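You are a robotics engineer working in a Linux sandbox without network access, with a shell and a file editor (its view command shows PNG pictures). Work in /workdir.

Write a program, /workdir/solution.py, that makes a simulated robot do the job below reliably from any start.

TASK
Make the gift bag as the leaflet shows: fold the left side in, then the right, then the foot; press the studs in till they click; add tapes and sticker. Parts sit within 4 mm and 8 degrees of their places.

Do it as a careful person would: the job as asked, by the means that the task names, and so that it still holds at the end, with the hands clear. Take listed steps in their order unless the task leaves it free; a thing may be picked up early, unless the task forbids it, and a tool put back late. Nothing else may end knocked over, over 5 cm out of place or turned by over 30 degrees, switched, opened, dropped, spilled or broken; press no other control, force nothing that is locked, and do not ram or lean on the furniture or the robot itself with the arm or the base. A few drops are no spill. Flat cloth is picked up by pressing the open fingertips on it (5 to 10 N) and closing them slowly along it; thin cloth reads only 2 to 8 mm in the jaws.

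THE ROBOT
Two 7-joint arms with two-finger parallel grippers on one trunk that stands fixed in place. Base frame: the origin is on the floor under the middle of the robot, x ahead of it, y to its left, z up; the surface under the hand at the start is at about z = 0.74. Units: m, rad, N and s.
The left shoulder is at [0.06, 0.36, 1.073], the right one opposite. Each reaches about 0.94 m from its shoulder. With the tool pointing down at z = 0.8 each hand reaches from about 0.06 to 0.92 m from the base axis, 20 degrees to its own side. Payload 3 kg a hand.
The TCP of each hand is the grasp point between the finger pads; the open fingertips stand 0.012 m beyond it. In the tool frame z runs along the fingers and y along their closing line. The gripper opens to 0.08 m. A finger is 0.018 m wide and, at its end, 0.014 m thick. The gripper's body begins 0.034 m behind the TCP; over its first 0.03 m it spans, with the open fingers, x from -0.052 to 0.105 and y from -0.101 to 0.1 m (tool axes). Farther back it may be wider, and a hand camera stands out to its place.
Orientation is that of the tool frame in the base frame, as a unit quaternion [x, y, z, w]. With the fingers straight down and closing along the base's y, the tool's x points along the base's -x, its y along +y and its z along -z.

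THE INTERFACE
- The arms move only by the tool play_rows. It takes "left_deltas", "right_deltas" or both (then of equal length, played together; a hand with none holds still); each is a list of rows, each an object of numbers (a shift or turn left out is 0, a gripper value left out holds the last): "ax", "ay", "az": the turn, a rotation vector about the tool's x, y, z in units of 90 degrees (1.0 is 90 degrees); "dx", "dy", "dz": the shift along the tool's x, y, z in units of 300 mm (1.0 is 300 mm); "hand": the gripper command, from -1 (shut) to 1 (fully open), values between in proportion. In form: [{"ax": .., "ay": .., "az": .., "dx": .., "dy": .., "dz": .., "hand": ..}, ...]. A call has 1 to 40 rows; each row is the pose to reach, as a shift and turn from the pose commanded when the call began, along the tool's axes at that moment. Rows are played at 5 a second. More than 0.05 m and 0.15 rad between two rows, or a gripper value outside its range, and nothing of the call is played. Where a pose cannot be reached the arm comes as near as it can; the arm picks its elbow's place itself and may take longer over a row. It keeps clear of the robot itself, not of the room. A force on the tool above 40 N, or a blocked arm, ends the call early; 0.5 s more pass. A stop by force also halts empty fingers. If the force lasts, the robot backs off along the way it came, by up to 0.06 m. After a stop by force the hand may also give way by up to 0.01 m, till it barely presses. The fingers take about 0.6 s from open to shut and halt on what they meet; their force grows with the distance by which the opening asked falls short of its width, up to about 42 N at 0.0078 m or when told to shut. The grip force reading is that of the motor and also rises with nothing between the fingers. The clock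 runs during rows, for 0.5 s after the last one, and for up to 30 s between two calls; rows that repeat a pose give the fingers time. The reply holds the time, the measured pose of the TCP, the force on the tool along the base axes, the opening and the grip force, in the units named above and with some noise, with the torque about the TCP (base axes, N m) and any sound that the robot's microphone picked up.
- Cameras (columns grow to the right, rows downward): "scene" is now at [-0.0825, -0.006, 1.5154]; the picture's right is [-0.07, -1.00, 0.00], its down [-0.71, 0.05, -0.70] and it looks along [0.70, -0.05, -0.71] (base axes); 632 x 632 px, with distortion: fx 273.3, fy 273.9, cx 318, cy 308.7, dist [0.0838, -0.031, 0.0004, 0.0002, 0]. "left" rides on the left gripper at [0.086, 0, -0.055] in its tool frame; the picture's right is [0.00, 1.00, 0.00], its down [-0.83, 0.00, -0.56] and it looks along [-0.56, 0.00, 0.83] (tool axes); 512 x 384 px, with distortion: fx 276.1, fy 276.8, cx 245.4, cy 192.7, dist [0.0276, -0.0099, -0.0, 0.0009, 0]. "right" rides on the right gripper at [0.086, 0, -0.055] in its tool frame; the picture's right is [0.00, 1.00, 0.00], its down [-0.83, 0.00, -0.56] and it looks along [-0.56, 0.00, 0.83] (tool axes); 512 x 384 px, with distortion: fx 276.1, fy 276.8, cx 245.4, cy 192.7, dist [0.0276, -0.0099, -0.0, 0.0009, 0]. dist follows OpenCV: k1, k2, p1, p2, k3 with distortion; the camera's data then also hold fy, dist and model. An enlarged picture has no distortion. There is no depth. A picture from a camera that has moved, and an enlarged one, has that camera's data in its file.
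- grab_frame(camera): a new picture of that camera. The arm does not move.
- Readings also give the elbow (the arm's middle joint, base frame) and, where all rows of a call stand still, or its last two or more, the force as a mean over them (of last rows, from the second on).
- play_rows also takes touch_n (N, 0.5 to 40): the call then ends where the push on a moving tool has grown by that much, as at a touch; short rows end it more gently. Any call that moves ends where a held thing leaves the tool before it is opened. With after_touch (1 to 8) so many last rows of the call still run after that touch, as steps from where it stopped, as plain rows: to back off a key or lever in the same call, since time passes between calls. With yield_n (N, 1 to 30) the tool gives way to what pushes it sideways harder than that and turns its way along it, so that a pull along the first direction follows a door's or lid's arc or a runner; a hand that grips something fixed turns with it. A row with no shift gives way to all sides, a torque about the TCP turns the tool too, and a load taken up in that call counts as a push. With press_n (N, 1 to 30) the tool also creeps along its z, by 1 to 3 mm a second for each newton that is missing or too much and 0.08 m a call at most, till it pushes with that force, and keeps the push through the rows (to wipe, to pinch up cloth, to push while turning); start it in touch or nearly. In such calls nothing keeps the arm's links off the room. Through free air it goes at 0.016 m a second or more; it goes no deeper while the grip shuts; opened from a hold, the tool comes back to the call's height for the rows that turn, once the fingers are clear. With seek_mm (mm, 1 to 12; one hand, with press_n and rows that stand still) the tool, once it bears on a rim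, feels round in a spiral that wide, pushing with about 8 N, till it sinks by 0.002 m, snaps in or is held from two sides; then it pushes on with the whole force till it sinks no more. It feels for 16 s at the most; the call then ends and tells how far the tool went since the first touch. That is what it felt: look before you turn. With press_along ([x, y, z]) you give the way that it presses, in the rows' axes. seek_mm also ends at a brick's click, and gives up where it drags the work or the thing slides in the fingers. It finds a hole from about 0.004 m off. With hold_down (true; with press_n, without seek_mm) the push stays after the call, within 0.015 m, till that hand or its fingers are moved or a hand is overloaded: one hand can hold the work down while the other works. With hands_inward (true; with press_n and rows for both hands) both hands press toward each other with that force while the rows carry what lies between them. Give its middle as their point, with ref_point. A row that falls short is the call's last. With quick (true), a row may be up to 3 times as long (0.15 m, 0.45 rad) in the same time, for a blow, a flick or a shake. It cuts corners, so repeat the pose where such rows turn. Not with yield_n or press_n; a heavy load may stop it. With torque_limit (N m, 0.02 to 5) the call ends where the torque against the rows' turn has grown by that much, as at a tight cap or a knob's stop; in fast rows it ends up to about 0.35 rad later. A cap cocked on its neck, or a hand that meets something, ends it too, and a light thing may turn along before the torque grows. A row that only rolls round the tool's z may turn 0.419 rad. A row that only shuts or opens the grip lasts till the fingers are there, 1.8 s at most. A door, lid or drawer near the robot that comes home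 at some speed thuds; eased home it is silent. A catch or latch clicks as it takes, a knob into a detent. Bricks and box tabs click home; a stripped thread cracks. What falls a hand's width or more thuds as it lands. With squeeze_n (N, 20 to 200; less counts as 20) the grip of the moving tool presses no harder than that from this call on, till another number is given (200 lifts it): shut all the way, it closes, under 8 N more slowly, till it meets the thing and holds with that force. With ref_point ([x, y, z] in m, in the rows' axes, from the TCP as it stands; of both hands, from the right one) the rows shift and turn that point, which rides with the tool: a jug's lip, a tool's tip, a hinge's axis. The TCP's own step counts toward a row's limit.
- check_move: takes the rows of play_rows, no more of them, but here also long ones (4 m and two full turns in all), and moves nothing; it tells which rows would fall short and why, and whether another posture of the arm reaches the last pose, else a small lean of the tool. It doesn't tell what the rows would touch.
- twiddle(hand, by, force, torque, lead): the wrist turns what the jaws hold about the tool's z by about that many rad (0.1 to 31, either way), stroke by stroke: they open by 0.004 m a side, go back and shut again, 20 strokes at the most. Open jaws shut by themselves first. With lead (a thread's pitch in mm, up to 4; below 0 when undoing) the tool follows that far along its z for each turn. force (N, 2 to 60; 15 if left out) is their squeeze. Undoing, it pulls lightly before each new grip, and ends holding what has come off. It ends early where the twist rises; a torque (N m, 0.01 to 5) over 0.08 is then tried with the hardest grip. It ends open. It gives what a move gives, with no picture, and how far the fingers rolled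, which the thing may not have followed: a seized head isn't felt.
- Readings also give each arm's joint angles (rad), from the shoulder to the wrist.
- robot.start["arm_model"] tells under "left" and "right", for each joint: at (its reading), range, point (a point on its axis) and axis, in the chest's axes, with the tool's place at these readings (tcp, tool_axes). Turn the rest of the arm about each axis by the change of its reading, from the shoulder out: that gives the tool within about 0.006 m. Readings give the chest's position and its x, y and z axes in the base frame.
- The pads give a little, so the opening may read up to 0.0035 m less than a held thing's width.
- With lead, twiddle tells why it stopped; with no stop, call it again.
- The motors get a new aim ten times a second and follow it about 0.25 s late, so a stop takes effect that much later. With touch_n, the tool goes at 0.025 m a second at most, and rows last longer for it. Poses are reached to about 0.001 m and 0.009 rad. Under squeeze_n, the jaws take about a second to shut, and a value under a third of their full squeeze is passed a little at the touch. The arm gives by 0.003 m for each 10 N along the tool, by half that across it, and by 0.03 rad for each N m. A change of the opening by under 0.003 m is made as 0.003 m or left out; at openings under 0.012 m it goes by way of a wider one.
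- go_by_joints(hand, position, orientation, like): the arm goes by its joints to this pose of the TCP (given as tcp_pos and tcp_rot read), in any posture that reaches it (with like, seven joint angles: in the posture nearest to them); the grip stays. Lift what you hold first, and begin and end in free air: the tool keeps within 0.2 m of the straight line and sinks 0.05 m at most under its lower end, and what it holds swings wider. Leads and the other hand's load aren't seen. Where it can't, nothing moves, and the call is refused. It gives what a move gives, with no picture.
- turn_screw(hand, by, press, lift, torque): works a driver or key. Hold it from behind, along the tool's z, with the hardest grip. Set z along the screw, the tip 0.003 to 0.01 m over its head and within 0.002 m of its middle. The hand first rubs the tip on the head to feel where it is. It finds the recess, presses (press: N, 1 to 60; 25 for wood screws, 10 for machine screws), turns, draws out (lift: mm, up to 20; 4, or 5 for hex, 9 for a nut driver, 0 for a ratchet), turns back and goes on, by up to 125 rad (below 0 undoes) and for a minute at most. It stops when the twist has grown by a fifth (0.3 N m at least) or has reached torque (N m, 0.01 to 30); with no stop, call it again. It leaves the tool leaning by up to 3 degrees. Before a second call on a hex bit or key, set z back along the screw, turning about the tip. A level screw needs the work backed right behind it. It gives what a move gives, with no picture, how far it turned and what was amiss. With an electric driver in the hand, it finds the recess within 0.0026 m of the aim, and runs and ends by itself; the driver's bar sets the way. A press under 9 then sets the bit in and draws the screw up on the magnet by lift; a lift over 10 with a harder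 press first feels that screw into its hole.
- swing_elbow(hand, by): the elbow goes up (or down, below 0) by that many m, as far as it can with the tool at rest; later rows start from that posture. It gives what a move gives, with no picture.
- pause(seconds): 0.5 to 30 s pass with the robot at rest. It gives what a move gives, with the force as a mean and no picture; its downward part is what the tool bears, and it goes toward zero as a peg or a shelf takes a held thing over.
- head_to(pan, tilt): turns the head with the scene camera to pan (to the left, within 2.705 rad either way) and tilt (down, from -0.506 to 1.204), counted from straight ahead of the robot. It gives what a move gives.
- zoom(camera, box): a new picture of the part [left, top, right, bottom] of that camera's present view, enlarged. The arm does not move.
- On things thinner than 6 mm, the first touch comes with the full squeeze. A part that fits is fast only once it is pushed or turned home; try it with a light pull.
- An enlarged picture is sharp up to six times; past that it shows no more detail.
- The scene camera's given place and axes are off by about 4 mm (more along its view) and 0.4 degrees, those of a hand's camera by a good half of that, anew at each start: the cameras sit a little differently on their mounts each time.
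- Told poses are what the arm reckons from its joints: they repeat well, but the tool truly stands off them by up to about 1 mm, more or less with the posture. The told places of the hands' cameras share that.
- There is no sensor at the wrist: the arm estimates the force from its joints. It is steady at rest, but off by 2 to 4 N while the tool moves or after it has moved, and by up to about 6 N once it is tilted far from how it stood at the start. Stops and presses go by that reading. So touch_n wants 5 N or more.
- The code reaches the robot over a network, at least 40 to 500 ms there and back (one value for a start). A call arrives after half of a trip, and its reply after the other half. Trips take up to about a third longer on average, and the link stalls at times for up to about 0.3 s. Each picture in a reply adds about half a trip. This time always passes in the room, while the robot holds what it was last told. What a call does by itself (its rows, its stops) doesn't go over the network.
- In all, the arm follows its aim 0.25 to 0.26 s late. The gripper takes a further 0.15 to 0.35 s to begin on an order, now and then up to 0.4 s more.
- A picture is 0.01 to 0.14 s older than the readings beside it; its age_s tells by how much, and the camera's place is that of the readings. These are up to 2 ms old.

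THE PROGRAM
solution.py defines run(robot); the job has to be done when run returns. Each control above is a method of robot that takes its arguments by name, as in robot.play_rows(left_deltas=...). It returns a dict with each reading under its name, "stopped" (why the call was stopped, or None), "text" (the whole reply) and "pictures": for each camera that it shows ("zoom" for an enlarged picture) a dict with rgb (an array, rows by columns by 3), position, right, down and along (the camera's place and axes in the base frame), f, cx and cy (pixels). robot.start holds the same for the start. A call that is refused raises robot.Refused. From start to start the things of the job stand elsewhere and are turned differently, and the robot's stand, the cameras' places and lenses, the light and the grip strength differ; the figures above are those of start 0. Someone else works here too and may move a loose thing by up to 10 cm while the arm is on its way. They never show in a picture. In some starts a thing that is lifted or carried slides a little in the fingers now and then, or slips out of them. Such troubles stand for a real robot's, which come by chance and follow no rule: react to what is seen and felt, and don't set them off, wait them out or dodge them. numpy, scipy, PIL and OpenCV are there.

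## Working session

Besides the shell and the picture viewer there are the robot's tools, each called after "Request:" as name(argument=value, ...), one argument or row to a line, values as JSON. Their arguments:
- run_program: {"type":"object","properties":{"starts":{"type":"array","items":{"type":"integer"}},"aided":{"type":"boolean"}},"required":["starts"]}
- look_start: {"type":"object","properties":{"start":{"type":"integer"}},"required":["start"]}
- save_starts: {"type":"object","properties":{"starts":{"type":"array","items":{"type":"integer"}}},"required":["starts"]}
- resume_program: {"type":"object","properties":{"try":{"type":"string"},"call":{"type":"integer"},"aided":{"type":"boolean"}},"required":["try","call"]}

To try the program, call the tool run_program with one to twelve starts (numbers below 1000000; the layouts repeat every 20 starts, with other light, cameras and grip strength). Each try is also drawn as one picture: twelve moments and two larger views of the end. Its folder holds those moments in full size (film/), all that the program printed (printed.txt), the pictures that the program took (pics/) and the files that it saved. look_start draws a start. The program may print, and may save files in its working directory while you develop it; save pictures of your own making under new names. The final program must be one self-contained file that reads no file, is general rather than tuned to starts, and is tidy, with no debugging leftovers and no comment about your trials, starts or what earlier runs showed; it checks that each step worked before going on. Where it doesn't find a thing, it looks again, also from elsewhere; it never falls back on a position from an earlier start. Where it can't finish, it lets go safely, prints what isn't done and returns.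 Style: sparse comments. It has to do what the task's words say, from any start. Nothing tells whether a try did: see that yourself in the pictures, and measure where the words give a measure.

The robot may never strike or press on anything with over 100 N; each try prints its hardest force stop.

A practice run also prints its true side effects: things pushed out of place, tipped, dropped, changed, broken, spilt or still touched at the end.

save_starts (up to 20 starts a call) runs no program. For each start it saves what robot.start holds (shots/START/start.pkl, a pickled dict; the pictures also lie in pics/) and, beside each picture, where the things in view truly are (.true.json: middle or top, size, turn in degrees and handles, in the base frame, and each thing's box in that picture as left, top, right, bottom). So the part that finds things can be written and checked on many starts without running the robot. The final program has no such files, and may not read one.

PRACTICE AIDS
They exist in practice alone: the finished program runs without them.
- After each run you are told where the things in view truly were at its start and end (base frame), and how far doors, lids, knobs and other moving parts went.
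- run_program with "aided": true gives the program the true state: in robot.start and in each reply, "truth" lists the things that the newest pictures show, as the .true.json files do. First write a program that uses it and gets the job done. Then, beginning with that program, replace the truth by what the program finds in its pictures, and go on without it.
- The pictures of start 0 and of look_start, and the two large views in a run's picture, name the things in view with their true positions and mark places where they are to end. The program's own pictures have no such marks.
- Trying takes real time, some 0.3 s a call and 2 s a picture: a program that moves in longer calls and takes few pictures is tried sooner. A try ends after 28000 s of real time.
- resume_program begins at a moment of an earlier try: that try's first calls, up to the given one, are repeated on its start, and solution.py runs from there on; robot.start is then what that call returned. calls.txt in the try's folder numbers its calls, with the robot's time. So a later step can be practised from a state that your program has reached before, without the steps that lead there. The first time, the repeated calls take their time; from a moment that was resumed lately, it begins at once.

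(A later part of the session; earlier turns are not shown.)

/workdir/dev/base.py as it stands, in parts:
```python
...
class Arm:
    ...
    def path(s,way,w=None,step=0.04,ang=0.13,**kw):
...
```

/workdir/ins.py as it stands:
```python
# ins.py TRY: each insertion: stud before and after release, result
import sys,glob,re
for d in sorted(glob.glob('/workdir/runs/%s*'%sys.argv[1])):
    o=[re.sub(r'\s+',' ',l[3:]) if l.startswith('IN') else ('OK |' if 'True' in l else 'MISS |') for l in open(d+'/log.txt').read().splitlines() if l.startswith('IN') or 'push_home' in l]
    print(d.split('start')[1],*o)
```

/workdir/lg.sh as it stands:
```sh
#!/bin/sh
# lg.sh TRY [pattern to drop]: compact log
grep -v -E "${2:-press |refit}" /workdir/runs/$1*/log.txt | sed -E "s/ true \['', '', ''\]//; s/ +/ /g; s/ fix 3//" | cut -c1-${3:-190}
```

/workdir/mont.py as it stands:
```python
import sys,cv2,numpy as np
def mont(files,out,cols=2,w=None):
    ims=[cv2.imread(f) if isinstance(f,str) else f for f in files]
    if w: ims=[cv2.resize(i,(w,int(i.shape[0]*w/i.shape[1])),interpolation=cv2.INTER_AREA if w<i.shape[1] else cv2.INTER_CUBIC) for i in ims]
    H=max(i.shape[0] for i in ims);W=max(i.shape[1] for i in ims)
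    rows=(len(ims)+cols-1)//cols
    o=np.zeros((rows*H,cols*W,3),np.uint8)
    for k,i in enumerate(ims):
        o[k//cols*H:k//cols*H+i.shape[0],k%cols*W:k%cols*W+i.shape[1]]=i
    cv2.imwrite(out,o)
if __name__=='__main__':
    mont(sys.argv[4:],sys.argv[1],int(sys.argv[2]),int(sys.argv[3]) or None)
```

Request:
run_program(
  starts=[83,100,102,117,119,121,127,128,123,10,37,24],
  aided=true,
)

```text
start 83: the program ran to its end; ended at 273 s after 139 calls; force stops 0; side effects: none; picture: runs/116_start83/film.png
truly, at the start (base frame, m): printed sheet middle [0.49, 0.015, 0.74], turned -110.0 degrees; white tape strip middle [0.368, -0.167, 0.785], turned -102.0 degrees; white tape strip middle [0.426, -0.18, 0.785], turned -102.0 degrees; purple sticker middle [0.49, -0.192, 0.786], turned -102.0 degrees; gold press stud middle [0.315, 0.262, 0.747], turned 33.0 degrees; gold press stud middle [0.36, 0.357, 0.747], turned 167.0 degrees; gold press stud middle [0.327, 0.165, 0.747], turned 81.0 degrees; stud holder middle [0.468, 0.29, 0.748], turned -90.0 degrees; printed sheet left flap middle [0.532, 0.131, 0.756], turned to 19.7 degrees (shut 180.0, open 0.0); tape strip holder middle [0.427, -0.201, 0.762], turned -102.0 degrees; printed sheet right flap middle [0.45, -0.102, 0.756], turned to 19.7 degrees (shut 180.0, open 0.0); leaflet middle [0.736, 0.011, 0.873], turned -90.0 degrees; printed sheet foot flap middle [0.369, 0.058, 0.751], turned to 32.0 degrees (shut 180.0, open 0.0)
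truly, at the end (base frame, m): printed sheet middle [0.523, 0.146, 0.74], turned -90.0 degrees; white tape strip middle [0.368, -0.167, 0.785], turned -102.0 degrees; white tape strip middle [0.426, -0.18, 0.785], turned -102.0 degrees; purple sticker middle [0.49, -0.192, 0.786], turned -102.0 degrees; gold press stud middle [0.315, 0.262, 0.747], turned 33.0 degrees; gold press stud middle [0.36, 0.357, 0.747], turned 167.0 degrees; gold press stud middle [0.42, 0.361, 0.747], turned 81.0 degrees; stud holder middle [0.468, 0.29, 0.748], turned -90.0 degrees; tape strip holder middle [0.427, -0.201, 0.762], turned -102.0 degrees
truly, parts that move: printed sheet left flap turns from 180 (shut) to 0 (open) degrees: 19.7 at the start, 18.1 to 180.3 on the way, 173.9 at the end; printed sheet right flap turns from 180 (shut) to 0 (open) degrees: 19.7 at the start, 19.5 to 19.7 on the way, 19.5 at the end; printed sheet foot flap turns from 180 (shut) to 0 (open) degrees: 32 at the start, 32 to 32 on the way, 32 at the end
folding the right side: the sheet isn't where it was
folding the right side: the sheet isn't where it was
folding the right side: the sheet isn't where it was
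folding the right side: the sheet isn't where it was
folding the right side: the sheet isn't where it was
folding the right side: the sheet isn't where it was
Not done: folding the right side; folding the foot; setting stud 1; setting stud 2; setting stud 3; laying the first tape; smoothing the first tape; laying the second tape; smoothing the second tape; laying the sticker; smoothing the sticker; leaving the bag well on the table

start 100: the program ran to its end; ended at 964 s after 581 calls; force stops 0; side effects: none; picture: runs/116_start100/film.png
truly, at the start (base frame, m): printed sheet middle [0.708, 0.084, 0.74], turned -99.0 degrees; white tape strip middle [0.639, -0.302, 0.785], turned -66.0 degrees; white tape strip middle [0.694, -0.278, 0.785], turned -66.0 degrees; purple sticker middle [0.753, -0.25, 0.786], turned -66.0 degrees; gold press stud middle [0.689, 0.266, 0.747], turned 38.0 degrees; gold press stud middle [0.815, 0.303, 0.747], turned 67.0 degrees; gold press stud middle [0.645, 0.16, 0.748], turned -151.0 degrees; stud holder middle [0.718, 0.34, 0.748], turned -90.0 degrees; tape strip holder middle [0.707, -0.294, 0.762], turned -66.0 degrees; printed sheet right flap middle [0.69, -0.039, 0.756], turned to 19.7 degrees (shut 180.0, open 0.0); printed sheet left flap middle [0.728, 0.206, 0.756], turned to 19.7 degrees (shut 180.0, open 0.0); printed sheet foot flap middle [0.581, 0.104, 0.751], turned to 32.0 degrees (shut 180.0, open 0.0)
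truly, at the end (base frame, m): printed sheet middle [0.667, -0.01, 0.74], turned -87.0 degrees; white tape strip middle [0.632, -0.013, 0.744], turned -87.0 degrees; white tape strip middle [0.747, -0.005, 0.744], turned -87.0 degrees; purple sticker middle [0.69, -0.008, 0.744], turned -87.0 degrees; gold press stud middle [0.576, 0.04, 0.749], turned 157.0 degrees; gold press stud middle [0.578, -0.014, 0.749], turned 12.0 degrees; gold press stud middle [0.581, -0.069, 0.749], turned 148.0 degrees; bagged purple dress middle [0.304, -0.764, 0.845], turned 90.0 degrees
truly, parts that move: printed sheet right flap turns from 180 (shut) to 0 (open) degrees: 19.7 at the start, 19.1 to 180.3 on the way, 179.7 at the end; printed sheet left flap turns from 180 (shut) to 0 (open) degrees: 19.7 at the start, 18.7 to 180.3 on the way, 179.6 at the end; printed sheet foot flap turns from 180 (shut) to 0 (open) degrees: 32 at the start, 32 to 180.3 on the way, 179.6 at the end
setting stud 1: the stud doesn't stand in its socket
setting stud 1: the move stopped (stopped in row 10 (left hand): the held thing left the tool; the commanded pose is now the measured one)
The gift bag is made.

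start 102: the program ran to its end; ended at 868 s after 457 calls; force stops 0; side effects: none; picture: runs/116_start102/film.png
truly, at the start (base frame, m): printed sheet middle [0.427, -0.11, 0.74], turned -109.0 degrees; white tape strip middle [0.34, -0.448, 0.785], turned -74.0 degrees; white tape strip middle [0.398, -0.432, 0.785], turned -74.0 degrees; purple sticker middle [0.46, -0.412, 0.786], turned -74.0 degrees; gold press stud middle [0.49, 0.142, 0.747], turned -99.0 degrees; gold press stud middle [0.439, -0.093, 0.748], turned 32.0 degrees; gold press stud middle [0.521, -0.063, 0.748], turned -70.0 degrees; leaflet middle [0.685, -0.097, 0.873], turned -92.0 degrees; printed sheet left flap middle [0.468, 0.007, 0.756], turned to 19.5 degrees (shut 180.0, open 0.0); printed sheet right flap middle [0.388, -0.227, 0.756], turned to 19.5 degrees (shut 180.0, open 0.0); tape strip holder middle [0.408, -0.449, 0.762], turned -74.0 degrees; stud holder middle [0.418, 0.19, 0.748], turned -90.0 degrees; printed sheet foot flap middle [0.306, -0.068, 0.751], turned to 32.0 degrees (shut 180.0, open 0.0)
truly, at the end (base frame, m): printed sheet middle [0.412, -0.054, 0.74], turned -91.0 degrees; white tape strip middle [0.493, -0.055, 0.744], turned -91.0 degrees; white tape strip middle [0.378, -0.052, 0.744], turned -91.0 degrees; purple sticker middle [0.436, -0.053, 0.744], turned -91.0 degrees; gold press stud middle [0.323, -0.052, 0.749], turned -56.0 degrees; gold press stud middle [0.324, 0.003, 0.749], turned 27.0 degrees; gold press stud middle [0.322, -0.107, 0.749], turned -171.0 degrees; tape strip holder middle [0.408, -0.45, 0.762], turned -74.0 degrees; box lid middle [0.58, 0.82, 0.897], turned -90.0 degrees
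truly, parts that move: printed sheet left flap turns from 180 (shut) to 0 (open) degrees: 19.5 at the start, 10.9 to 180.3 on the way, 179.6 at the end; printed sheet right flap turns from 180 (shut) to 0 (open) degrees: 19.5 at the start, 18.8 to 180.3 on the way, 179.7 at the end; printed sheet foot flap turns from 180 (shut) to 0 (open) degrees: 32 at the start, 32 to 180.3 on the way, 179.6 at the end
folding the left side: the move stopped (stopped in row 11 (left hand): the held thing left the tool; the commanded pose is now the measured one)
The gift bag is made.

start 117: the program ran to its end; ended at 653 s after 360 calls; force stops 0; side effects: none; picture: runs/116_start117/film.png
truly, at the start (base frame, m): printed sheet middle [0.399, -0.142, 0.74], turned 76.0 degrees; white tape strip middle [0.467, -0.402, 0.785], turned -104.0 degrees; white tape strip middle [0.525, -0.417, 0.785], turned -104.0 degrees; purple sticker middle [0.589, -0.431, 0.786], turned -104.0 degrees; gold press stud middle [0.512, 0.173, 0.747], turned -85.0 degrees; leaflet middle [0.665, -0.028, 0.873], turned -88.0 degrees; stud holder middle [0.418, 0.19, 0.748], turned -90.0 degrees; printed sheet left flap middle [0.369, -0.262, 0.756], turned to 19.5 degrees (shut 180.0, open 0.0); printed sheet foot flap middle [0.523, -0.172, 0.751], turned to 32.0 degrees (shut 180.0, open 0.0); tape strip holder middle [0.525, -0.437, 0.762], turned -104.0 degrees; printed sheet right flap middle [0.427, -0.021, 0.756], turned to 19.5 degrees (shut 180.0, open 0.0)
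truly, at the end (base frame, m): printed sheet middle [0.366, -0.038, 0.74], turned -89.0 degrees; white tape strip middle [0.331, -0.038, 0.744], turned -88.0 degrees; white tape strip middle [0.446, -0.037, 0.744], turned -89.0 degrees; purple sticker middle [0.39, -0.039, 0.744], turned -89.0 degrees; gold press stud middle [0.277, -0.04, 0.749], turned -82.0 degrees; gold press stud middle [0.276, 0.015, 0.749], turned 170.0 degrees; gold press stud middle [0.278, -0.095, 0.749], turned 6.0 degrees; tape strip holder middle [0.525, -0.437, 0.762], turned -104.0 degrees; box lid middle [0.58, 0.82, 0.897], turned -90.0 degrees
truly, parts that move: printed sheet left flap turns from 180 (shut) to 0 (open) degrees: 19.5 at the start, 17.6 to 180.3 on the way, 179.6 at the end; printed sheet foot flap turns from 180 (shut) to 0 (open) degrees: 32 at the start, 32 to 180.3 on the way, 179.6 at the end; printed sheet right flap turns from 180 (shut) to 0 (open) degrees: 19.5 at the start, 18.8 to 180.3 on the way, 179.7 at the end
The gift bag is made.

start 119: the program ran to its end; ended at 805 s after 437 calls; force stops 0; side effects: press stud does not stay where it was left; picture: runs/116_start119/film.png
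truly, at the start (base frame, m): printed sheet middle [0.522, -0.186, 0.74], turned -81.0 degrees; white tape strip middle [0.537, -0.45, 0.785], turned -66.0 degrees; white tape strip middle [0.592, -0.425, 0.785], turned -66.0 degrees; purple sticker middle [0.65, -0.396, 0.786], turned -66.0 degrees; gold press stud middle [0.521, -0.114, 0.748], turned -52.0 degrees; gold press stud middle [0.579, 0.007, 0.747], turned 65.0 degrees; tape strip holder middle [0.605, -0.441, 0.762], turned -66.0 degrees; printed sheet right flap middle [0.543, -0.308, 0.756], turned to 19.6 degrees (shut 180.0, open 0.0); printed sheet left flap middle [0.503, -0.064, 0.756], turned to 19.6 degrees (shut 180.0, open 0.0); printed sheet foot flap middle [0.396, -0.207, 0.751], turned to 32.0 degrees (shut 180.0, open 0.0); stud holder middle [0.518, 0.19, 0.748], turned -90.0 degrees
truly, at the end (base frame, m): printed sheet middle [0.488, -0.069, 0.74], turned -89.0 degrees; white tape strip middle [0.537, -0.45, 0.785], turned -66.0 degrees; white tape strip middle [0.592, -0.425, 0.785], turned -66.0 degrees; purple sticker middle [0.65, -0.396, 0.786], turned -66.0 degrees; tape strip holder middle [0.605, -0.441, 0.762], turned -66.0 degrees
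truly, parts that move: printed sheet right flap turns from 180 (shut) to 0 (open) degrees: 19.6 at the start, 19.6 to 180.3 on the way, 179.4 at the end; printed sheet left flap turns from 180 (shut) to 0 (open) degrees: 19.6 at the start, 19.3 to 180.3 on the way, 179.3 at the end; printed sheet foot flap turns from 180 (shut) to 0 (open) degrees: 32 at the start, 32 to 180.3 on the way, 166.8 at the end
folding the left side: the stud has gone
folding the right side: the move stopped (stopped in row 11 (left hand): the held thing left the tool; the commanded pose is now the measured one)
setting stud 1: the stud doesn't click
setting stud 1: no loose stud is to be seen
setting stud 1: no loose stud is to be seen
setting stud 1: no loose stud is to be seen
setting stud 1: no loose stud is to be seen
setting stud 1: no loose stud is to be seen
Not done: setting stud 1; setting stud 2; setting stud 3; laying the first tape; smoothing the first tape; laying the second tape; smoothing the second tape; laying the sticker; smoothing the sticker; leaving the bag well on the table

start 121: the program ran to its end; ended at 485 s after 276 calls; force stops 7, the hardest at 50 N; side effects: none; picture: runs/116_start121/film.png
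truly, at the start (base frame, m): printed sheet middle [0.478, -0.086, 0.74], turned -92.0 degrees; white tape strip middle [0.453, -0.358, 0.785], turned -90.0 degrees; white tape strip middle [0.513, -0.357, 0.785], turned -90.0 degrees; purple sticker middle [0.578, -0.355, 0.786], turned -90.0 degrees; gold press stud middle [0.465, -0.026, 0.748], turned 18.0 degrees; tape strip holder middle [0.518, -0.377, 0.762], turned -90.0 degrees; printed sheet right flap middle [0.475, -0.21, 0.756], turned to 19.7 degrees (shut 180.0, open 0.0); stud holder middle [0.468, 0.19, 0.748], turned -90.0 degrees; printed sheet left flap middle [0.484, 0.037, 0.756], turned to 19.7 degrees (shut 180.0, open 0.0); leaflet middle [0.723, -0.071, 0.873], turned -90.0 degrees; printed sheet foot flap middle [0.35, -0.082, 0.751], turned to 32.0 degrees (shut 180.0, open 0.0)
truly, at the end (base frame, m): printed sheet middle [0.546, 0.318, 0.749], turned -91.0 degrees; white tape strip middle [0.453, -0.358, 0.785], turned -90.0 degrees; white tape strip middle [0.513, -0.357, 0.785], turned -90.0 degrees; purple sticker middle [0.578, -0.355, 0.786], turned -90.0 degrees; gold press stud middle [0.459, 0.321, 0.761], turned -115.0 degrees; gold press stud middle [0.4, 0.261, 0.747], turned -162.0 degrees; tape strip holder middle [0.518, -0.377, 0.762], turned -90.0 degrees; printed sheet foot flap middle [0.455, 0.321, 0.757], turned to 169.1 degrees (shut 180.0, open 0.0); printed sheet left flap middle [0.548, 0.352, 0.747], turned to 179.4 degrees (shut 180.0, open 0.0); printed sheet right flap middle [0.547, 0.285, 0.756], turned to 179.5 degrees (shut 180.0, open 0.0)
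truly, parts that move: printed sheet right flap turns from 180 (shut) to 0 (open) degrees: 19.7 at the start, 19.5 to 180.3 on the way, 179.5 at the end; printed sheet left flap turns from 180 (shut) to 0 (open) degrees: 19.7 at the start, 19.1 to 180.3 on the way, 179.4 at the end; printed sheet foot flap turns from 180 (shut) to 0 (open) degrees: 32 at the start, 32 to 180.3 on the way, 169.1 at the end
setting stud 1: the stud doesn't click
setting stud 1: the move stopped (stopped in row 1 (left hand): the force on the tool passed its limit at 50 N (the readings are from after the stop); the commanded pose is now the measured one)
setting stud 1: the move stopped (stopped in row 4 (left hand): the force on the tool passed its limit at 47 N (the readings are from after the stop); the commanded pose is now the measured one)
setting stud 1: the move stopped (stopped in row 5 (left hand): the force on the tool passed its limit at 46 N (the readings are from after the stop); the commanded pose is now the measured one)
setting stud 1: the move stopped (stopped in row 4 (left hand): the force on the tool passed its limit at 45 N (the readings are from after the stop); the commanded pose is now the measured one)
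setting stud 1: the move stopped (stopped in row 4 (left hand): the force on the tool passed its limit at 46 N (the readings are from after the stop); the commanded pose is now the measured one)
getting clear: the move stopped (stopped in row 4 (left hand): the force on the tool passed its limit at 48 N (the readings are from after the stop); the commanded pose is now the measured one)
getting clear: the move stopped (stopped in row 5 (left hand): the force on the tool passed its limit at 47 N (the readings are from after the stop); the commanded pose is now the measured one)
Not done: setting stud 1; setting stud 2; setting stud 3; laying the first tape; smoothing the first tape; laying the second tape; smoothing the second tape; laying the sticker; smoothing the sticker; leaving the bag well on the table

start 127: the program ran to its end; ended at 772 s after 378 calls; force stops 0; side effects: none; picture: runs/116_start127/film.png
truly, at the start (base frame, m): printed sheet middle [0.399, 0.01, 0.74], turned -73.0 degrees; white tape strip middle [0.407, -0.236, 0.785], turned -95.0 degrees; white tape strip middle [0.467, -0.241, 0.785], turned -95.0 degrees; purple sticker middle [0.532, -0.244, 0.786], turned -95.0 degrees; gold press stud middle [0.427, 0.245, 0.747], turned 158.0 degrees; gold press stud middle [0.448, 0.069, 0.748], turned -63.0 degrees; gold press stud middle [0.475, 0.347, 0.747], turned -107.0 degrees; stud holder middle [0.418, 0.29, 0.748], turned -90.0 degrees; printed sheet left flap middle [0.364, 0.129, 0.756], turned to 19.7 degrees (shut 180.0, open 0.0); printed sheet right flap middle [0.437, -0.108, 0.756], turned to 19.7 degrees (shut 180.0, open 0.0); leaflet middle [0.682, 0.01, 0.873], turned -90.0 degrees;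 tape strip holder middle [0.47, -0.261, 0.762], turned -95.0 degrees; printed sheet foot flap middle [0.277, -0.027, 0.751], turned to 32.0 degrees (shut 180.0, open 0.0)
truly, at the end (base frame, m): printed sheet middle [0.442, 0.072, 0.74], turned -87.0 degrees; white tape strip middle [0.406, 0.07, 0.744], turned -87.0 degrees; white tape strip middle [0.521, 0.077, 0.744], turned -88.0 degrees; purple sticker middle [0.464, 0.074, 0.744], turned -87.0 degrees; gold press stud middle [0.356, 0.013, 0.749], turned -131.0 degrees; gold press stud middle [0.353, 0.068, 0.749], turned -63.0 degrees; gold press stud middle [0.351, 0.123, 0.749], turned -106.0 degrees; stud holder middle [0.418, 0.29, 0.748], turned -90.0 degrees; tape strip holder middle [0.47, -0.261, 0.762], turned -95.0 degrees
truly, parts that move: printed sheet left flap turns from 180 (shut) to 0 (open) degrees: 19.7 at the start, 19 to 180.3 on the way, 179.6 at the end; printed sheet right flap turns from 180 (shut) to 0 (open) degrees: 19.7 at the start, 19.7 to 180.3 on the way, 179.7 at the end; printed sheet foot flap turns from 180 (shut) to 0 (open) degrees: 32 at the start, 32 to 180.3 on the way, 179.6 at the end
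The gift bag is made.

start 128: the program ran to its end; ended at 1057 s after 570 calls; force stops 0; side effects: press stud does not stay where it was left; picture: runs/116_start128/film.png
truly, at the start (base frame, m): printed sheet middle [0.715, 0.027, 0.74], turned 85.0 degrees; white tape strip middle [0.632, -0.319, 0.785], turned -129.0 degrees; white tape strip middle [0.678, -0.357, 0.785], turned -129.0 degrees; purple sticker middle [0.73, -0.396, 0.786], turned -129.0 degrees; gold press stud middle [0.767, 0.328, 0.747], turned -34.0 degrees; gold press stud middle [0.831, 0.284, 0.747], turned 145.0 degrees; gold press stud middle [0.837, 0.244, 0.747], turned 92.0 degrees; printed sheet left flap middle [0.703, -0.096, 0.756], turned to 19.5 degrees (shut 180.0, open 0.0); stud holder middle [0.718, 0.24, 0.748], turned -90.0 degrees; tape strip holder middle [0.67, -0.375, 0.762], turned -129.0 degrees; printed sheet right flap middle [0.725, 0.15, 0.756], turned to 19.5 degrees (shut 180.0, open 0.0); printed sheet foot flap middle [0.843, 0.016, 0.751], turned to 32.0 degrees (shut 180.0, open 0.0)
truly, at the end (base frame, m): printed sheet middle [0.685, 0.026, 0.74], turned -89.0 degrees; white tape strip middle [0.632, -0.319, 0.785], turned -129.0 degrees; white tape strip middle [0.678, -0.357, 0.785], turned -129.0 degrees; purple sticker middle [0.73, -0.396, 0.786], turned -129.0 degrees; gold press stud middle [0.596, 0.025, 0.749], turned -30.0 degrees; gold press stud middle [0.595, 0.08, 0.749], turned 158.0 degrees; tape strip holder middle [0.67, -0.375, 0.762], turned -129.0 degrees
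truly, parts that move: printed sheet left flap turns from 180 (shut) to 0 (open) degrees: 19.5 at the start, 18.2 to 180.3 on the way, 179.6 at the end; printed sheet right flap turns from 180 (shut) to 0 (open) degrees: 19.5 at the start, 18.2 to 180.3 on the way, 179.7 at the end; printed sheet foot flap turns from 180 (shut) to 0 (open) degrees: 32 at the start, 32 to 180.3 on the way, 179.6 at the end
setting stud 1: the stud doesn't stand in its socket
setting stud 1: the stud isn't to be seen there
setting stud 3: no loose stud is to be seen
setting stud 3: no loose stud is to be seen
setting stud 3: no loose stud is to be seen
setting stud 3: no loose stud is to be seen
setting stud 3: no loose stud is to be seen
setting stud 3: no loose stud is to be seen
Not done: setting stud 3; laying the first tape; smoothing the first tape; laying the second tape; smoothing the second tape; laying the sticker; smoothing the sticker; leaving the bag well on the table

start 123: the program ran to its end; ended at 845 s after 493 calls; force stops 0; side effects: none; picture: runs/116_start123/film.png
truly, at the start (base frame, m): printed sheet middle [0.49, 0.015, 0.74], turned -109.0 degrees; white tape strip middle [0.368, -0.167, 0.785], turned -102.0 degrees; white tape strip middle [0.426, -0.18, 0.785], turned -102.0 degrees; purple sticker middle [0.49, -0.191, 0.786], turned -102.0 degrees; gold press stud middle [0.315, 0.262, 0.747], turned 33.0 degrees; gold press stud middle [0.36, 0.357, 0.747], turned 167.0 degrees; gold press stud middle [0.327, 0.165, 0.747], turned 81.0 degrees; leaflet middle [0.736, 0.011, 0.873], turned -90.0 degrees; stud holder middle [0.468, 0.29, 0.748], turned -90.0 degrees; printed sheet left flap middle [0.532, 0.131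, 0.756], turned to 19.7 degrees (shut 180.0, open 0.0); tape strip holder middle [0.427, -0.2, 0.762], turned -102.0 degrees; printed sheet right flap middle [0.45, -0.102, 0.756], turned to 19.7 degrees (shut 180.0, open 0.0); printed sheet foot flap middle [0.369, 0.058, 0.751], turned to 32.0 degrees (shut 180.0, open 0.0)
truly, at the end (base frame, m): printed sheet middle [0.442, 0.057, 0.74], turned -86.0 degrees; white tape strip middle [0.519, 0.062, 0.744], turned -86.0 degrees; white tape strip middle [0.405, 0.054, 0.744], turned -86.0 degrees; purple sticker middle [0.462, 0.059, 0.744], turned -86.0 degrees; gold press stud middle [0.349, 0.106, 0.749], turned 63.0 degrees; gold press stud middle [0.353, 0.051, 0.749], turned 171.0 degrees; gold press stud middle [0.356, -0.004, 0.749], turned 81.0 degrees; stud holder middle [0.468, 0.29, 0.748], turned -90.0 degrees; tape strip holder middle [0.427, -0.2, 0.762], turned -102.0 degrees
truly, parts that move: printed sheet left flap turns from 180 (shut) to 0 (open) degrees: 19.7 at the start, 18.2 to 180.3 on the way, 179.6 at the end; printed sheet right flap turns from 180 (shut) to 0 (open) degrees: 19.7 at the start, 19.4 to 180.3 on the way, 179.7 at the end; printed sheet foot flap turns from 180 (shut) to 0 (open) degrees: 32 at the start, 32 to 180.3 on the way, 179.6 at the end
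setting stud 1: the stud doesn't stand in its socket
The gift bag is made.

start 10: the program ran to its end; ended at 1021 s after 494 calls; force stops 0; side effects: press stud does not stay where it was left; picture: runs/116_start10/film.png
truly, at the start (base frame, m): printed sheet middle [0.393, 0.0, 0.74], turned -97.0 degrees; white tape strip middle [0.37, -0.305, 0.785], turned -98.0 degrees; white tape strip middle [0.43, -0.313, 0.785], turned -98.0 degrees; purple sticker middle [0.494, -0.32, 0.786], turned -98.0 degrees; gold press stud middle [0.483, 0.331, 0.747], turned 76.0 degrees; stud holder middle [0.418, 0.29, 0.748], turned -90.0 degrees; tape strip holder middle [0.432, -0.334, 0.762], turned -98.0 degrees; printed sheet left flap middle [0.409, 0.123, 0.756], turned to 19.7 degrees (shut 180.0, open 0.0); printed sheet right flap middle [0.38, -0.123, 0.756], turned to 19.7 degrees (shut 180.0, open 0.0); leaflet middle [0.681, 0.042, 0.873], turned -91.0 degrees; printed sheet foot flap middle [0.266, 0.016, 0.751], turned to 32.0 degrees (shut 180.0, open 0.0)
truly, at the end (base frame, m): printed sheet middle [0.397, 0.022, 0.74], turned -94.0 degrees; white tape strip middle [0.37, -0.305, 0.785], turned -98.0 degrees; white tape strip middle [0.43, -0.313, 0.785], turned -98.0 degrees; purple sticker middle [0.494, -0.32, 0.786], turned -98.0 degrees; gold press stud middle [0.312, 0.084, 0.749], turned -11.0 degrees; gold press stud middle [0.308, 0.029, 0.749], turned -12.0 degrees; tape strip holder middle [0.432, -0.334, 0.762], turned -98.0 degrees; stud holder middle [0.418, 0.29, 0.748], turned -90.0 degrees
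truly, parts that move: printed sheet left flap turns from 180 (shut) to 0 (open) degrees: 19.7 at the start, 19.7 to 180.3 on the way, 179.6 at the end; printed sheet right flap turns from 180 (shut) to 0 (open) degrees: 19.7 at the start, 19.7 to 180.3 on the way, 179.7 at the end; printed sheet foot flap turns from 180 (shut) to 0 (open) degrees: 32 at the start, 32 to 180.3 on the way, 179.6 at the end
folding the foot: a hand doesn't get to its place
folding the foot: a hand doesn't get to its place
setting stud 1: the sheet isn't where it was
setting stud 3: no loose stud is to be seen
setting stud 3: no loose stud is to be seen
setting stud 3: no loose stud is to be seen
setting stud 3: no loose stud is to be seen
setting stud 3: no loose stud is to be seen
setting stud 3: no loose stud is to be seen
Not done: setting stud 3; laying the first tape; smoothing the first tape; laying the second tape; smoothing the second tape; laying the sticker; smoothing the sticker; leaving the bag well on the table

start 37: the program ran to its end; ended at 716 s after 395 calls; force stops 1, the hardest at 40 N; side effects: none; picture: runs/116_start37/film.png
truly, at the start (base frame, m): printed sheet middle [0.399, -0.142, 0.74], turned 76.0 degrees; white tape strip middle [0.467, -0.402, 0.785], turned -104.0 degrees; white tape strip middle [0.525, -0.416, 0.785], turned -104.0 degrees; purple sticker middle [0.589, -0.43, 0.786], turned -104.0 degrees; gold press stud middle [0.512, 0.173, 0.747], turned -85.0 degrees; gold press stud middle [0.426, 0.235, 0.747], turned 100.0 degrees; gold press stud middle [0.363, 0.269, 0.747], turned 2.0 degrees; tape strip holder middle [0.525, -0.437, 0.762], turned -104.0 degrees; printed sheet left flap middle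 [0.369, -0.262, 0.756], turned to 19.5 degrees (shut 180.0, open 0.0); printed sheet foot flap middle [0.524, -0.172, 0.751], turned to 32.0 degrees (shut 180.0, open 0.0); leaflet middle [0.665, -0.028, 0.873], turned -88.0 degrees; stud holder middle [0.418, 0.19, 0.748], turned -90.0 degrees; printed sheet right flap middle [0.427, -0.021, 0.756], turned to 19.5 degrees (shut 180.0, open 0.0)
truly, at the end (base frame, m): printed sheet middle [0.374, -0.041, 0.74], turned -88.0 degrees; white tape strip middle [0.339, -0.04, 0.744], turned -88.0 degrees; white tape strip middle [0.454, -0.038, 0.744], turned -89.0 degrees; purple sticker middle [0.394, -0.039, 0.744], turned -89.0 degrees; gold press stud middle [0.285, -0.043, 0.749], turned -84.0 degrees; gold press stud middle [0.283, 0.012, 0.749], turned 29.0 degrees; gold press stud middle [0.286, -0.098, 0.749], turned 5.0 degrees; tape strip holder middle [0.525, -0.437, 0.762], turned -104.0 degrees; box lid middle [0.58, 0.82, 0.897], turned -90.0 degrees
truly, parts that move: printed sheet left flap turns from 180 (shut) to 0 (open) degrees: 19.5 at the start, 17.6 to 180.3 on the way, 179.6 at the end; printed sheet foot flap turns from 180 (shut) to 0 (open) degrees: 32 at the start, 32 to 180.3 on the way, 179.6 at the end; printed sheet right flap turns from 180 (shut) to 0 (open) degrees: 19.5 at the start, 18.1 to 180.3 on the way, 179.7 at the end
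folding the left side: the move stopped (stopped in row 2 (left hand): the force on the tool passed its limit at 40 N (the readings are from after the stop); the commanded pose is now the measured one)
The gift bag is made.

start 24: the program ran to its end; ended at 587 s after 334 calls; force stops 0; side effects: none; picture: runs/116_start24/film.png
truly, at the start (base frame, m): printed sheet middle [0.562, 0.043, 0.74], turned -88.0 degrees; white tape strip middle [0.464, -0.299, 0.785], turned -120.0 degrees; white tape strip middle [0.516, -0.329, 0.785], turned -120.0 degrees; purple sticker middle [0.573, -0.36, 0.786], turned -120.0 degrees; gold press stud middle [0.484, 0.315, 0.747], turned 121.0 degrees; gold press stud middle [0.643, 0.352, 0.747], turned 152.0 degrees; gold press stud middle [0.661, 0.234, 0.747], turned -44.0 degrees; stud holder middle [0.568, 0.29, 0.748], turned -90.0 degrees; printed sheet left flap middle [0.559, 0.166, 0.756], turned to 19.7 degrees (shut 180.0, open 0.0); tape strip holder middle [0.51, -0.349, 0.762], turned -120.0 degrees; printed sheet right flap middle [0.569, -0.081, 0.756], turned to 19.7 degrees (shut 180.0, open 0.0); printed sheet foot flap middle [0.435, 0.037, 0.751], turned to 32.0 degrees (shut 180.0, open 0.0); leaflet middle [0.826, -0.002, 0.873], turned -90.0 degrees
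truly, at the end (base frame, m): printed sheet middle [0.558, 0.062, 0.74], turned -87.0 degrees; white tape strip middle [0.523, 0.061, 0.744], turned -87.0 degrees; white tape strip middle [0.638, 0.067, 0.744], turned -87.0 degrees; purple sticker middle [0.58, 0.064, 0.744], turned -88.0 degrees; gold press stud middle [0.469, 0.057, 0.749], turned 139.0 degrees; gold press stud middle [0.466, 0.112, 0.749], turned 153.0 degrees; gold press stud middle [0.472, 0.002, 0.749], turned 42.0 degrees; tape strip holder middle [0.51, -0.349, 0.762], turned -120.0 degrees; stud holder middle [0.568, 0.29, 0.748], turned -90.0 degrees
truly, parts that move: printed sheet left flap turns from 180 (shut) to 0 (open) degrees: 19.7 at the start, 19.7 to 180.3 on the way, 179.6 at the end; printed sheet right flap turns from 180 (shut) to 0 (open) degrees: 19.7 at the start, 19.7 to 180.3 on the way, 179.7 at the end; printed sheet foot flap turns from 180 (shut) to 0 (open) degrees: 32 at the start, 32 to 180.3 on the way, 179.6 at the end
The gift bag is made.
```

```bash
cd /workdir; python3 ins.py 116; for s in 121 128; do echo == $s; ./lg.sh 116_start$s 'press |free_shift' 170 | awk '/setting stud 1/{f=1} f' | head -24; done
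```

```text
10 [ 0 1 10]/1 6N -> [19 3 17]/81 -0N [ 0 1 10]/0 4N -> [-1 2 13]/11 0N OK | [ 0 0 11]/1 4N -> [ 0 1 10]/0 -1N OK |
100 [ 1 1 11]/0 2N -> [-3 6 17]/169 -1N [ 1 2 11]/0 3N -> [ 0 1 13]/11 -0N OK | [ 0 1 11]/0 4N -> [ 0 2 10]/0 -2N OK | [ 0 1 10]/1 3N -> [ 1 1 10]/0 -2N OK |
102 [ 0 1 11]/1 3N -> [ 1 1 13]/11 0N OK | [ 3 0 12]/0 6N -> [ 0 2 10]/0 1N OK | [-1 1 11]/1 5N -> [ 0 1 10]/0 1N OK |
117 [ 0 1 11]/1 8N -> [ 0 1 13]/11 -1N OK | [ 0 1 10]/0 4N -> [ 0 0 10]/0 0N OK | [ 1 1 10]/1 6N -> [-1 1 10]/0 -2N OK |
119 [ 0 1 11]/0 3N -> [ 0 0 13]/11 1N MISS |
121 [ 0 1 10]/1 12N -> [ 0 1 13]/11 -1N MISS |
123 [ 0 1 11]/0 7N -> [ 0 -29 8]/152 -2N [-1 1 11]/0 5N -> [ 0 -3 12]/11 -1N OK | [-1 -1 11]/0 6N -> [ 1 1 10]/0 -2N OK | [ 0 1 11]/0 6N -> [ 0 1 10]/0 -2N OK |
127 [ 0 1 11]/1 5N -> [ 0 -3 13]/15 -1N OK | [ 0 1 11]/0 4N -> [ 0 2 10]/0 -1N OK | [ 0 1 11]/0 4N -> [-1 1 10]/0 -1N OK |
128 [ 1 1 12]/0 5N -> [ 2 -36 7]/92 -1N [ 0 2 11]/0 5N -> [-1 1 13]/11 -2N OK | [ 2 0 11]/1 3N -> [-1 1 10]/0 -1N OK |
24 [ 0 0 11]/0 7N -> [ 1 1 13]/11 -1N OK | [ 1 1 11]/0 4N -> [ 0 1 10]/0 2N OK | [-1 1 10]/0 5N -> [ 0 2 10]/0 1N OK |
37 [ 0 0 10]/1 6N -> [ 0 -3 12]/11 0N OK | [ 1 1 10]/0 5N -> [ 2 1 10]/0 -1N OK | [ 0 1 10]/1 5N -> [ 1 1 10]/0 0N OK |
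83
== 121
 179 323 >attempt setting stud 1
 183 331 examine at [382.4 183.3 748.8] tilt 0 az 0 err [-0.6 0.3 -0.2] true tilt 0
 183 331 grasp_plan yaw 0 pitch 0 at [-2.5 0. 4.5] room 0.0071
 189 341 pick left w 0.0126
 190 344 carry [-0. 0.6 4. ]
 192 344 refit S(0.484 0.003 -92) err [ 2.6 0.2 -0.2] -0.1 ang [178. 178. 165.] true ['179.3', '179.4', '166.4']
IN [ 0 1 10]/1 12N -> [ 0 1 13]/11 -1N
 198 353 refit S(0.477 0.003 -92) err [ 2.6 -0.7 -0.2] -0.2 ang [178. 178. 167.] true ['179.4', '179.5', '168.9']
 207 367 push_home False
 207 367 >recover 
 212 374 survey S(0.477 0.003 -92) err [ 2.1 -1. -0.2] 0.0 ang [180. 180. 167.] studs [[398, 258], [389, 4], [460, 259]]
 216 385 examine at [387.8 6.4 755.7] tilt 0 az 0 err [-0.2 -0.6 0.7] true tilt 10
 216 385 grasp_plan yaw 0 pitch -24 at [-2.5 0. 8.3] room 0.0018
 222 397 pick left w 0.0122
 ! 225 [] stopped in row 1 (left hand): the force on the tool passed its limit at 50 N (the readings are from after the stop); the commanded pose is now the measured one
 225 407 >recover 
 228 413 carry [ 0.4 -0.4 0.8]
 ! 230 [] stopped in row 4 (left hand): the force on the tool passed its limit at 47 N (the readings are from after the stop); the commanded pose is now the measured one
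 230 415 >recover 
 233 420 carry [ 0.5 -0.2 0.3]
 ! 235 [] stopped in row 5 (left hand): the force on the tool passed its limit at 46 N (the readings are from after the stop); the commanded pose is now the measured one
 235 423 >recover 
 238 428 carry [ 1. -0.6 0.1]
 ! 240 [] stopped in row 4 (left hand): the force on the tool passed its limit at 45 N (the readings are from after the stop); the commanded pose is now the measured one
== 128
 253 414 >attempt setting stud 1
 257 422 examine at [837.3 244. 749.7] tilt 0 az 0 err [0.3 0. 0.7] true tilt 0
 257 422 grasp_plan yaw 7 pitch 0 at [0. 0. 4.5] room 0.0068
 263 431 pick left w 0.0127
 264 436 carry [-0.6 -0.1 -0.1]
 266 436 refit S(0.690 0.033 -91) err [ 2.8 -0.6 0.8] 0.5 ang [178. 178. 165.] true ['179.3', '179.4', '166.4']
IN [ 1 1 12]/0 5N -> [ 2 -36 7]/92 -1N
 272 442 refit S(0.696 0.030 -90) err [ 2.8 -0.5 0.8] 0.3 ang [178. 178. 165.] true ['179.3', '179.4', '166.8']
 272 442 >recover 
 276 447 survey S(0.696 0.030 -90) err [ 3. -0.8 0.8] 0.2 ang [180. 180. 165.] studs [[567, 28], [765, 327], [829, 283]]
 280 456 examine at [567.3 28.7 749.7] tilt 0 az 0 err [ 0.3 -0.3 0.7] true tilt 92
 280 456 grasp_plan yaw 0 pitch 0 at [0. 0. 4.5] room 0.0091
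 286 465 pick left w 0.0127
 287 471 carry [ 0.6 0.5 -0.4]
 291 476 set_aside [640. 340. 750.] pitch 0
 294 479 survey S(0.696 0.030 -90) err [ 3. -0.7 0.8] 0.3 ang [180. 180. 165.] studs [[637, 338], [765, 327], [829, 283]]
 298 488 examine at [640.9 339.6 747.7] tilt 92 az -0 err [-0.1 -0.4 0.8] true tilt 92
 298 488 grasp_plan yaw -180 pitch -8 at [-2.5 0. 7.4] room 0.0194
 304 498 pick left w 0.0127
 305 507 carry [-1.5 -0.1 -2.1]
 309 512 set_aside [640. 340. 749.] pitch 51
 311 515 >recover 
 314 519 survey S(0.696 0.030 -90) err [ 2.9 -0.8 0.8] 0.3 ang [180. 180. 165.] studs [[765, 327], [829, 283]]
 318 528 examine at [767.3 328. 749.7] tilt 0 az 0 err [0.3 0. 0.7] true tilt 0
```

```bash
cd /workdir; for d in runs/116_*; do echo -n "${d#runs/116_start}: "; grep -E "grasp_plan|carry|left the tool|has gone" $d/log.txt | sed -E 's/.*grasp_plan.*pitch (\S+) at \[ *\S+ +\S+ +([0-9.]+) *\].*/| d\2/; s/.*carry *\[ *(\S+) +(\S+) +(\S+) *\].*/(\1,\3)/; s/.*row ([0-9]+).*left the tool.*/OUT\1/' | tr '\n' ' '; echo; done; for s in 119; do ./lg.sh 116_start$s 'press |free_shift|refit' 150 | sed -E 's/ang \[.*studs/studs/' | head -50; done
```

```text
10: | d4.5 (0.4,0.3) | d4.5 (0.6,0.8) | d6.9 (-3.9,1.6) | d4.5 (-1.1,0.5) | d4.5 (1.1,0.6) 
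100: | d4.5 (0.5,1.2) | d4.5 (1.2,0.4) | d10.8 (-0.3,-0.5) | d4.5 OUT10 | d7.4 (1.7,-1.4) | d8.7 (-0.7,0.4) | d4.9 (-0.5,1.6) | d4.5 (-0.7,1.1) | d10.8 (-1.1,-1.8) | d8.7 (-0.6,0.9) | d4.9 (-0.,2.2) | d4.9 (-1.3,0.6) | d4.5 (-0.7,0.2) | d4.5 (-1.,0.8) 
102: | d4.5 (-0.3,0.1) | d4.5 OUT11 | d11.2 | d10.8 (-0.6,-4.) | d4.5 (0.8,0.) | d4.5 (-0.2,-1.2) | d7.4 (-3.2,-0.7) | d4.9 (-2.,-0.7) | d4.5 (0.,-0.) 
117: | d4.5 (-0.5,-0.5) | d4.5 (-0.1,0.6) | d4.5 (0.5,1.4) 
119: | d11.2 (0.3,-2.6) | d4.5 | d8.7 OUT11 | d7.4 (-3.,-1.1) | d4.9 (-1.8,-0.8) | d4.5 (0.4,-0.8) | d4.5 (-1.3,3.2) 
121: | d4.5 (-0.3,0.3) | d4.5 (0.9,-0.6) | d4.5 (-0.,4.) | d8.3 (0.4,0.8) (0.5,0.3) (1.,0.1) (0.4,0.1) (0.7,0.) (0.2,-0.3) (0.8,0.3) 
123: | d4.5 (1.3,0.3) | d4.5 (-0.4,3.3) | d4.5 (0.9,0.1) | d7.8 (-1.2,-2.2) | d4.5 (1.3,0.2) | d10.8 (-0.5,-2.8) | d8.7 (-0.5,-1.4) | d4.9 (-1.,-0.1) | d4.5 (1.2,-0.1) | d4.5 (0.2,0.) 
127: | d4.5 (0.4,1.6) | d4.5 (0.2,0.4) | d4.5 (1.6,-0.1) | d4.5 (-0.1,0.3) | d4.5 (0.9,0.2) 
128: | d4.5 (-0.6,-0.1) | d4.5 (0.6,-0.4) | d7.4 (-1.5,-2.1) | d4.5 (0.8,-0.6) | d4.5 (-0.,-0.) 
24: | d4.5 (0.3,1.5) | d4.5 (-0.6,-0.3) | d4.5 (-0.1,-0.3) | d4.5 (0.3,-0.) 
37: | d4.5 (1.,1.8) | d4.5 (-0.1,1.) | d4.5 (0.5,0.2) 
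83: | d4.5 (0.3,0.4) 
 0 0 >attempt finding the sheet
 5 4 survey S(0.523 -0.187 -81) err [ 1.5 -0.5 0. ] 0.4 studs [[521, -113], [579, 7]]
 20 32 calibrate S(0.521 -0.186 -81) err [-0.7 -0.2 -0.4] 0.5 ang [20. 20. 32.] true ['19.6', '19.6', '32.0'] mounts {'left': [-0.36, -2.63, -1.86, -2
 20 32 >attempt folding the left side
 23 36 survey S(0.521 -0.186 -81) err [-0.7 -0.2 -0.4] 0.5 studs [[520, -114], [576, 5]]
 28 47 examine at [ 521.2 -114.3 745.6] tilt 180 az -78 err [ 0.2 -0.3 -0.4] true tilt 180
 28 47 grasp_plan yaw -225 pitch -15 at [-4. -0. 11.2] room 0.0020
 34 60 pick left w 0.0126
 36 71 carry [ 0.3 -0.3 -2.6]
 40 76 set_aside [540. 260. 747.3] pitch 52
 44 81 survey S(0.521 -0.186 -81) err [-0.7 -0.2 -0.4] 0.5 studs [[577, 5], [538, 263]]
 49 91 examine at [579.1 7.4 748.6] tilt 0 az 0 err [ 0.1 0.4 -0.4] true tilt 0
 49 91 grasp_plan yaw -83 pitch 0 at [-4. 0. 4.5] room 0.0071
 51 92 >recover 
 55 98 survey S(0.521 -0.186 -81) err [-0.8 -0.3 -0.4] 0.5 studs [[538, 263]]
 57 98 survey S(0.521 -0.186 -81) err [-0.7 -0.2 -0.5] 0.5 studs [[538, 263]]
 64 115 survey S(0.533 -0.176 -89) err [-0.7 0. -0.5] 0.2 studs [[538, 262]]
 64 115 >fold 0
 94 155 survey S(0.535 -0.176 -89) err [ 0.2 -0.3 -0.5] 0.2 studs [[538, 262], [537, -54]]
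 94 155 >attempt folding the right side
 96 155 survey S(0.535 -0.176 -89) err [ 0.1 -0.3 -0.5] 0.2 studs [[538, 262], [537, -54]]
 96 155 >fold 1
 100 175 examine at [539.7 -53.4 746.7] tilt 92 az -88 err [-0.4 0.6 -0.3] true tilt 92
 100 175 grasp_plan yaw -88 pitch -15 at [-2.5 0. 8.7] room 0.0354
 106 183 pick left w 0.0126
 ! 107 [] stopped in row 11 (left hand): the held thing left the tool; the commanded pose is now the measured one
 107 187 >recover 
 112 194 survey S(0.535 -0.176 -89) err [ 0.2 -0.3 -0.5] 0.2 studs [[538, 262]]
 114 194 survey S(0.535 -0.176 -89) err [ 0.1 -0.3 -0.5] 0.2 studs [[538, 262]]
 114 194 >fold 1
 114 194 >drag [-60. 100. 0.]
 128 219 survey S(0.472 -0.068 -89) err [-0.4 -0.2 -0.6] 0.1 studs [[537, 262]]
 158 257 survey S(0.472 -0.068 -89) err [ 0.3 -1. -0.5] 0.2 studs [[537, 262]]
 158 257 >attempt folding the foot
 160 257 survey S(0.472 -0.068 -89) err [ 0.4 -0.9 -0.5] 0.2 studs [[537, 262]]
 160 257 >fold 2
 187 298 survey S(0.475 -0.069 -89) err [ 2.7 -0.5 -0.5] 0.3 studs [[538, 263]]
 191 308 >attempt setting stud 1
 195 316 examine at [542.2 264.2 746.7] tilt 92 az -87 err [ 0.1 0.2 -0.3] true tilt 92
 195 316 grasp_plan yaw 93 pitch -8 at [-2.5 -0. 7.4] room 0.0195
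 201 326 pick left w 0.0126
 202 330 carry [-3. 0. -1.1]
 206 335 set_aside [540. 260. 747.9] pitch 51
 210 342 examine at [540.4 259.2 747.6] tilt 33 az -94 err [ 0.5 0.2 -0.1] true tilt 33
 210 342 grasp_plan yaw 86 pitch 0 at [-2.5 -0. 4.9] room 0.0309
 216 352 pick left w 0.0126
 217 355 carry [-1.8 0.1 -0.8]
 221 360 set_aside [540. 260. 748.9] pitch 33
 225 366 examine at [539.9 260.5 748.6] tilt 0 az 0 err [-0.1 0.5 -0.4] true tilt 0
 225 366 grasp_plan yaw 0 pitch 0 at [0. 0. 4.5] room 0.0165
```

```bash
cd /workdir; ./lg.sh 116_start119 'press |free_shift' 150 | sed -E 's/ang \[.*studs/studs/' | awk '/^ *225 /{f=1} f' | head -14;  grep -n "grab_frame\|zoom" runs/116_start121/calls.txt | awk '$1+0>205 && $1+0<250' | tr '\n' ' '; ls runs/116_start121/pics | grep png | awk -F_ '$1>=220 && $1<=275' | tr '\n' ' '
```

```text
 225 366 examine at [539.9 260.5 748.6] tilt 0 az 0 err [-0.1 0.5 -0.4] true tilt 0
 225 366 grasp_plan yaw 0 pitch 0 at [0. 0. 4.5] room 0.0165
 231 374 pick left w 0.0126
 232 379 carry [ 0.4 0. -0.8]
 234 379 refit S(0.472 -0.068 -89) err [ 0.4 0.6 -0.5] 0.4 ang [179. 179. 165.] true ['179.3', '179.4', '166.5']
IN [ 0 1 11]/0 3N -> [ 0 0 13]/11 1N
 240 385 refit S(0.469 -0.067 -89) err [-0.2 0.9 -0.5] 0.5 ang [179. 179. 167.] true ['179.4', '179.5', '168.9']
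 251 397 push_home False
 251 397 >recover 
 255 402 survey S(0.485 -0.068 -89) err [ 1.5 -0.4 -0.5] 0.1 studs [[396, -71]]
 259 412 examine at [395.4 -68.9 755.7] tilt 0 az 0 err [0.4 0.1 0.7] true tilt 11
 259 412 grasp_plan yaw 0 pitch 0 at [-4. 0. 4.5] room 0.0020
 265 421 pick left w 0.0126
 266 426 carry [-1.3 -0.6 3.2]
211:211 374.6 s zoom 212:212 376.8 s zoom 214:214 381.4 s zoom 216:216 385.2 s zoom 218:218 390.2 s grab_frame 229:229 413.4 s grab_frame 234:234 420.8 s grab_frame 239:239 428.2 s grab_frame 244:244 435.6 s grab_frame 249:249 443.1 s grab_frame 226_left.png 227_left.png 229_left.png 232_left.png 233_left.png 247_zoom.png 248_zoom.png 251_zoom.png 253_zoom.png 255_left.png 267_left.png 272_left.png 
```

```bash
cd /workdir; cd runs/116_start121/pics; python3 - <<'E'
import sys; sys.path.insert(0,'/workdir')
import cv2
from mont import mont
ims=[cv2.imread('%s.png'%n)[130:330,112:378] for n in('227_left','229_left','233_left')]+[cv2.imread(n+'.png') for n in('251_zoom','253_zoom','267_left')]
mont(ims,'/tmp/a.png',3,500)
E
```

```text
(no output)
```

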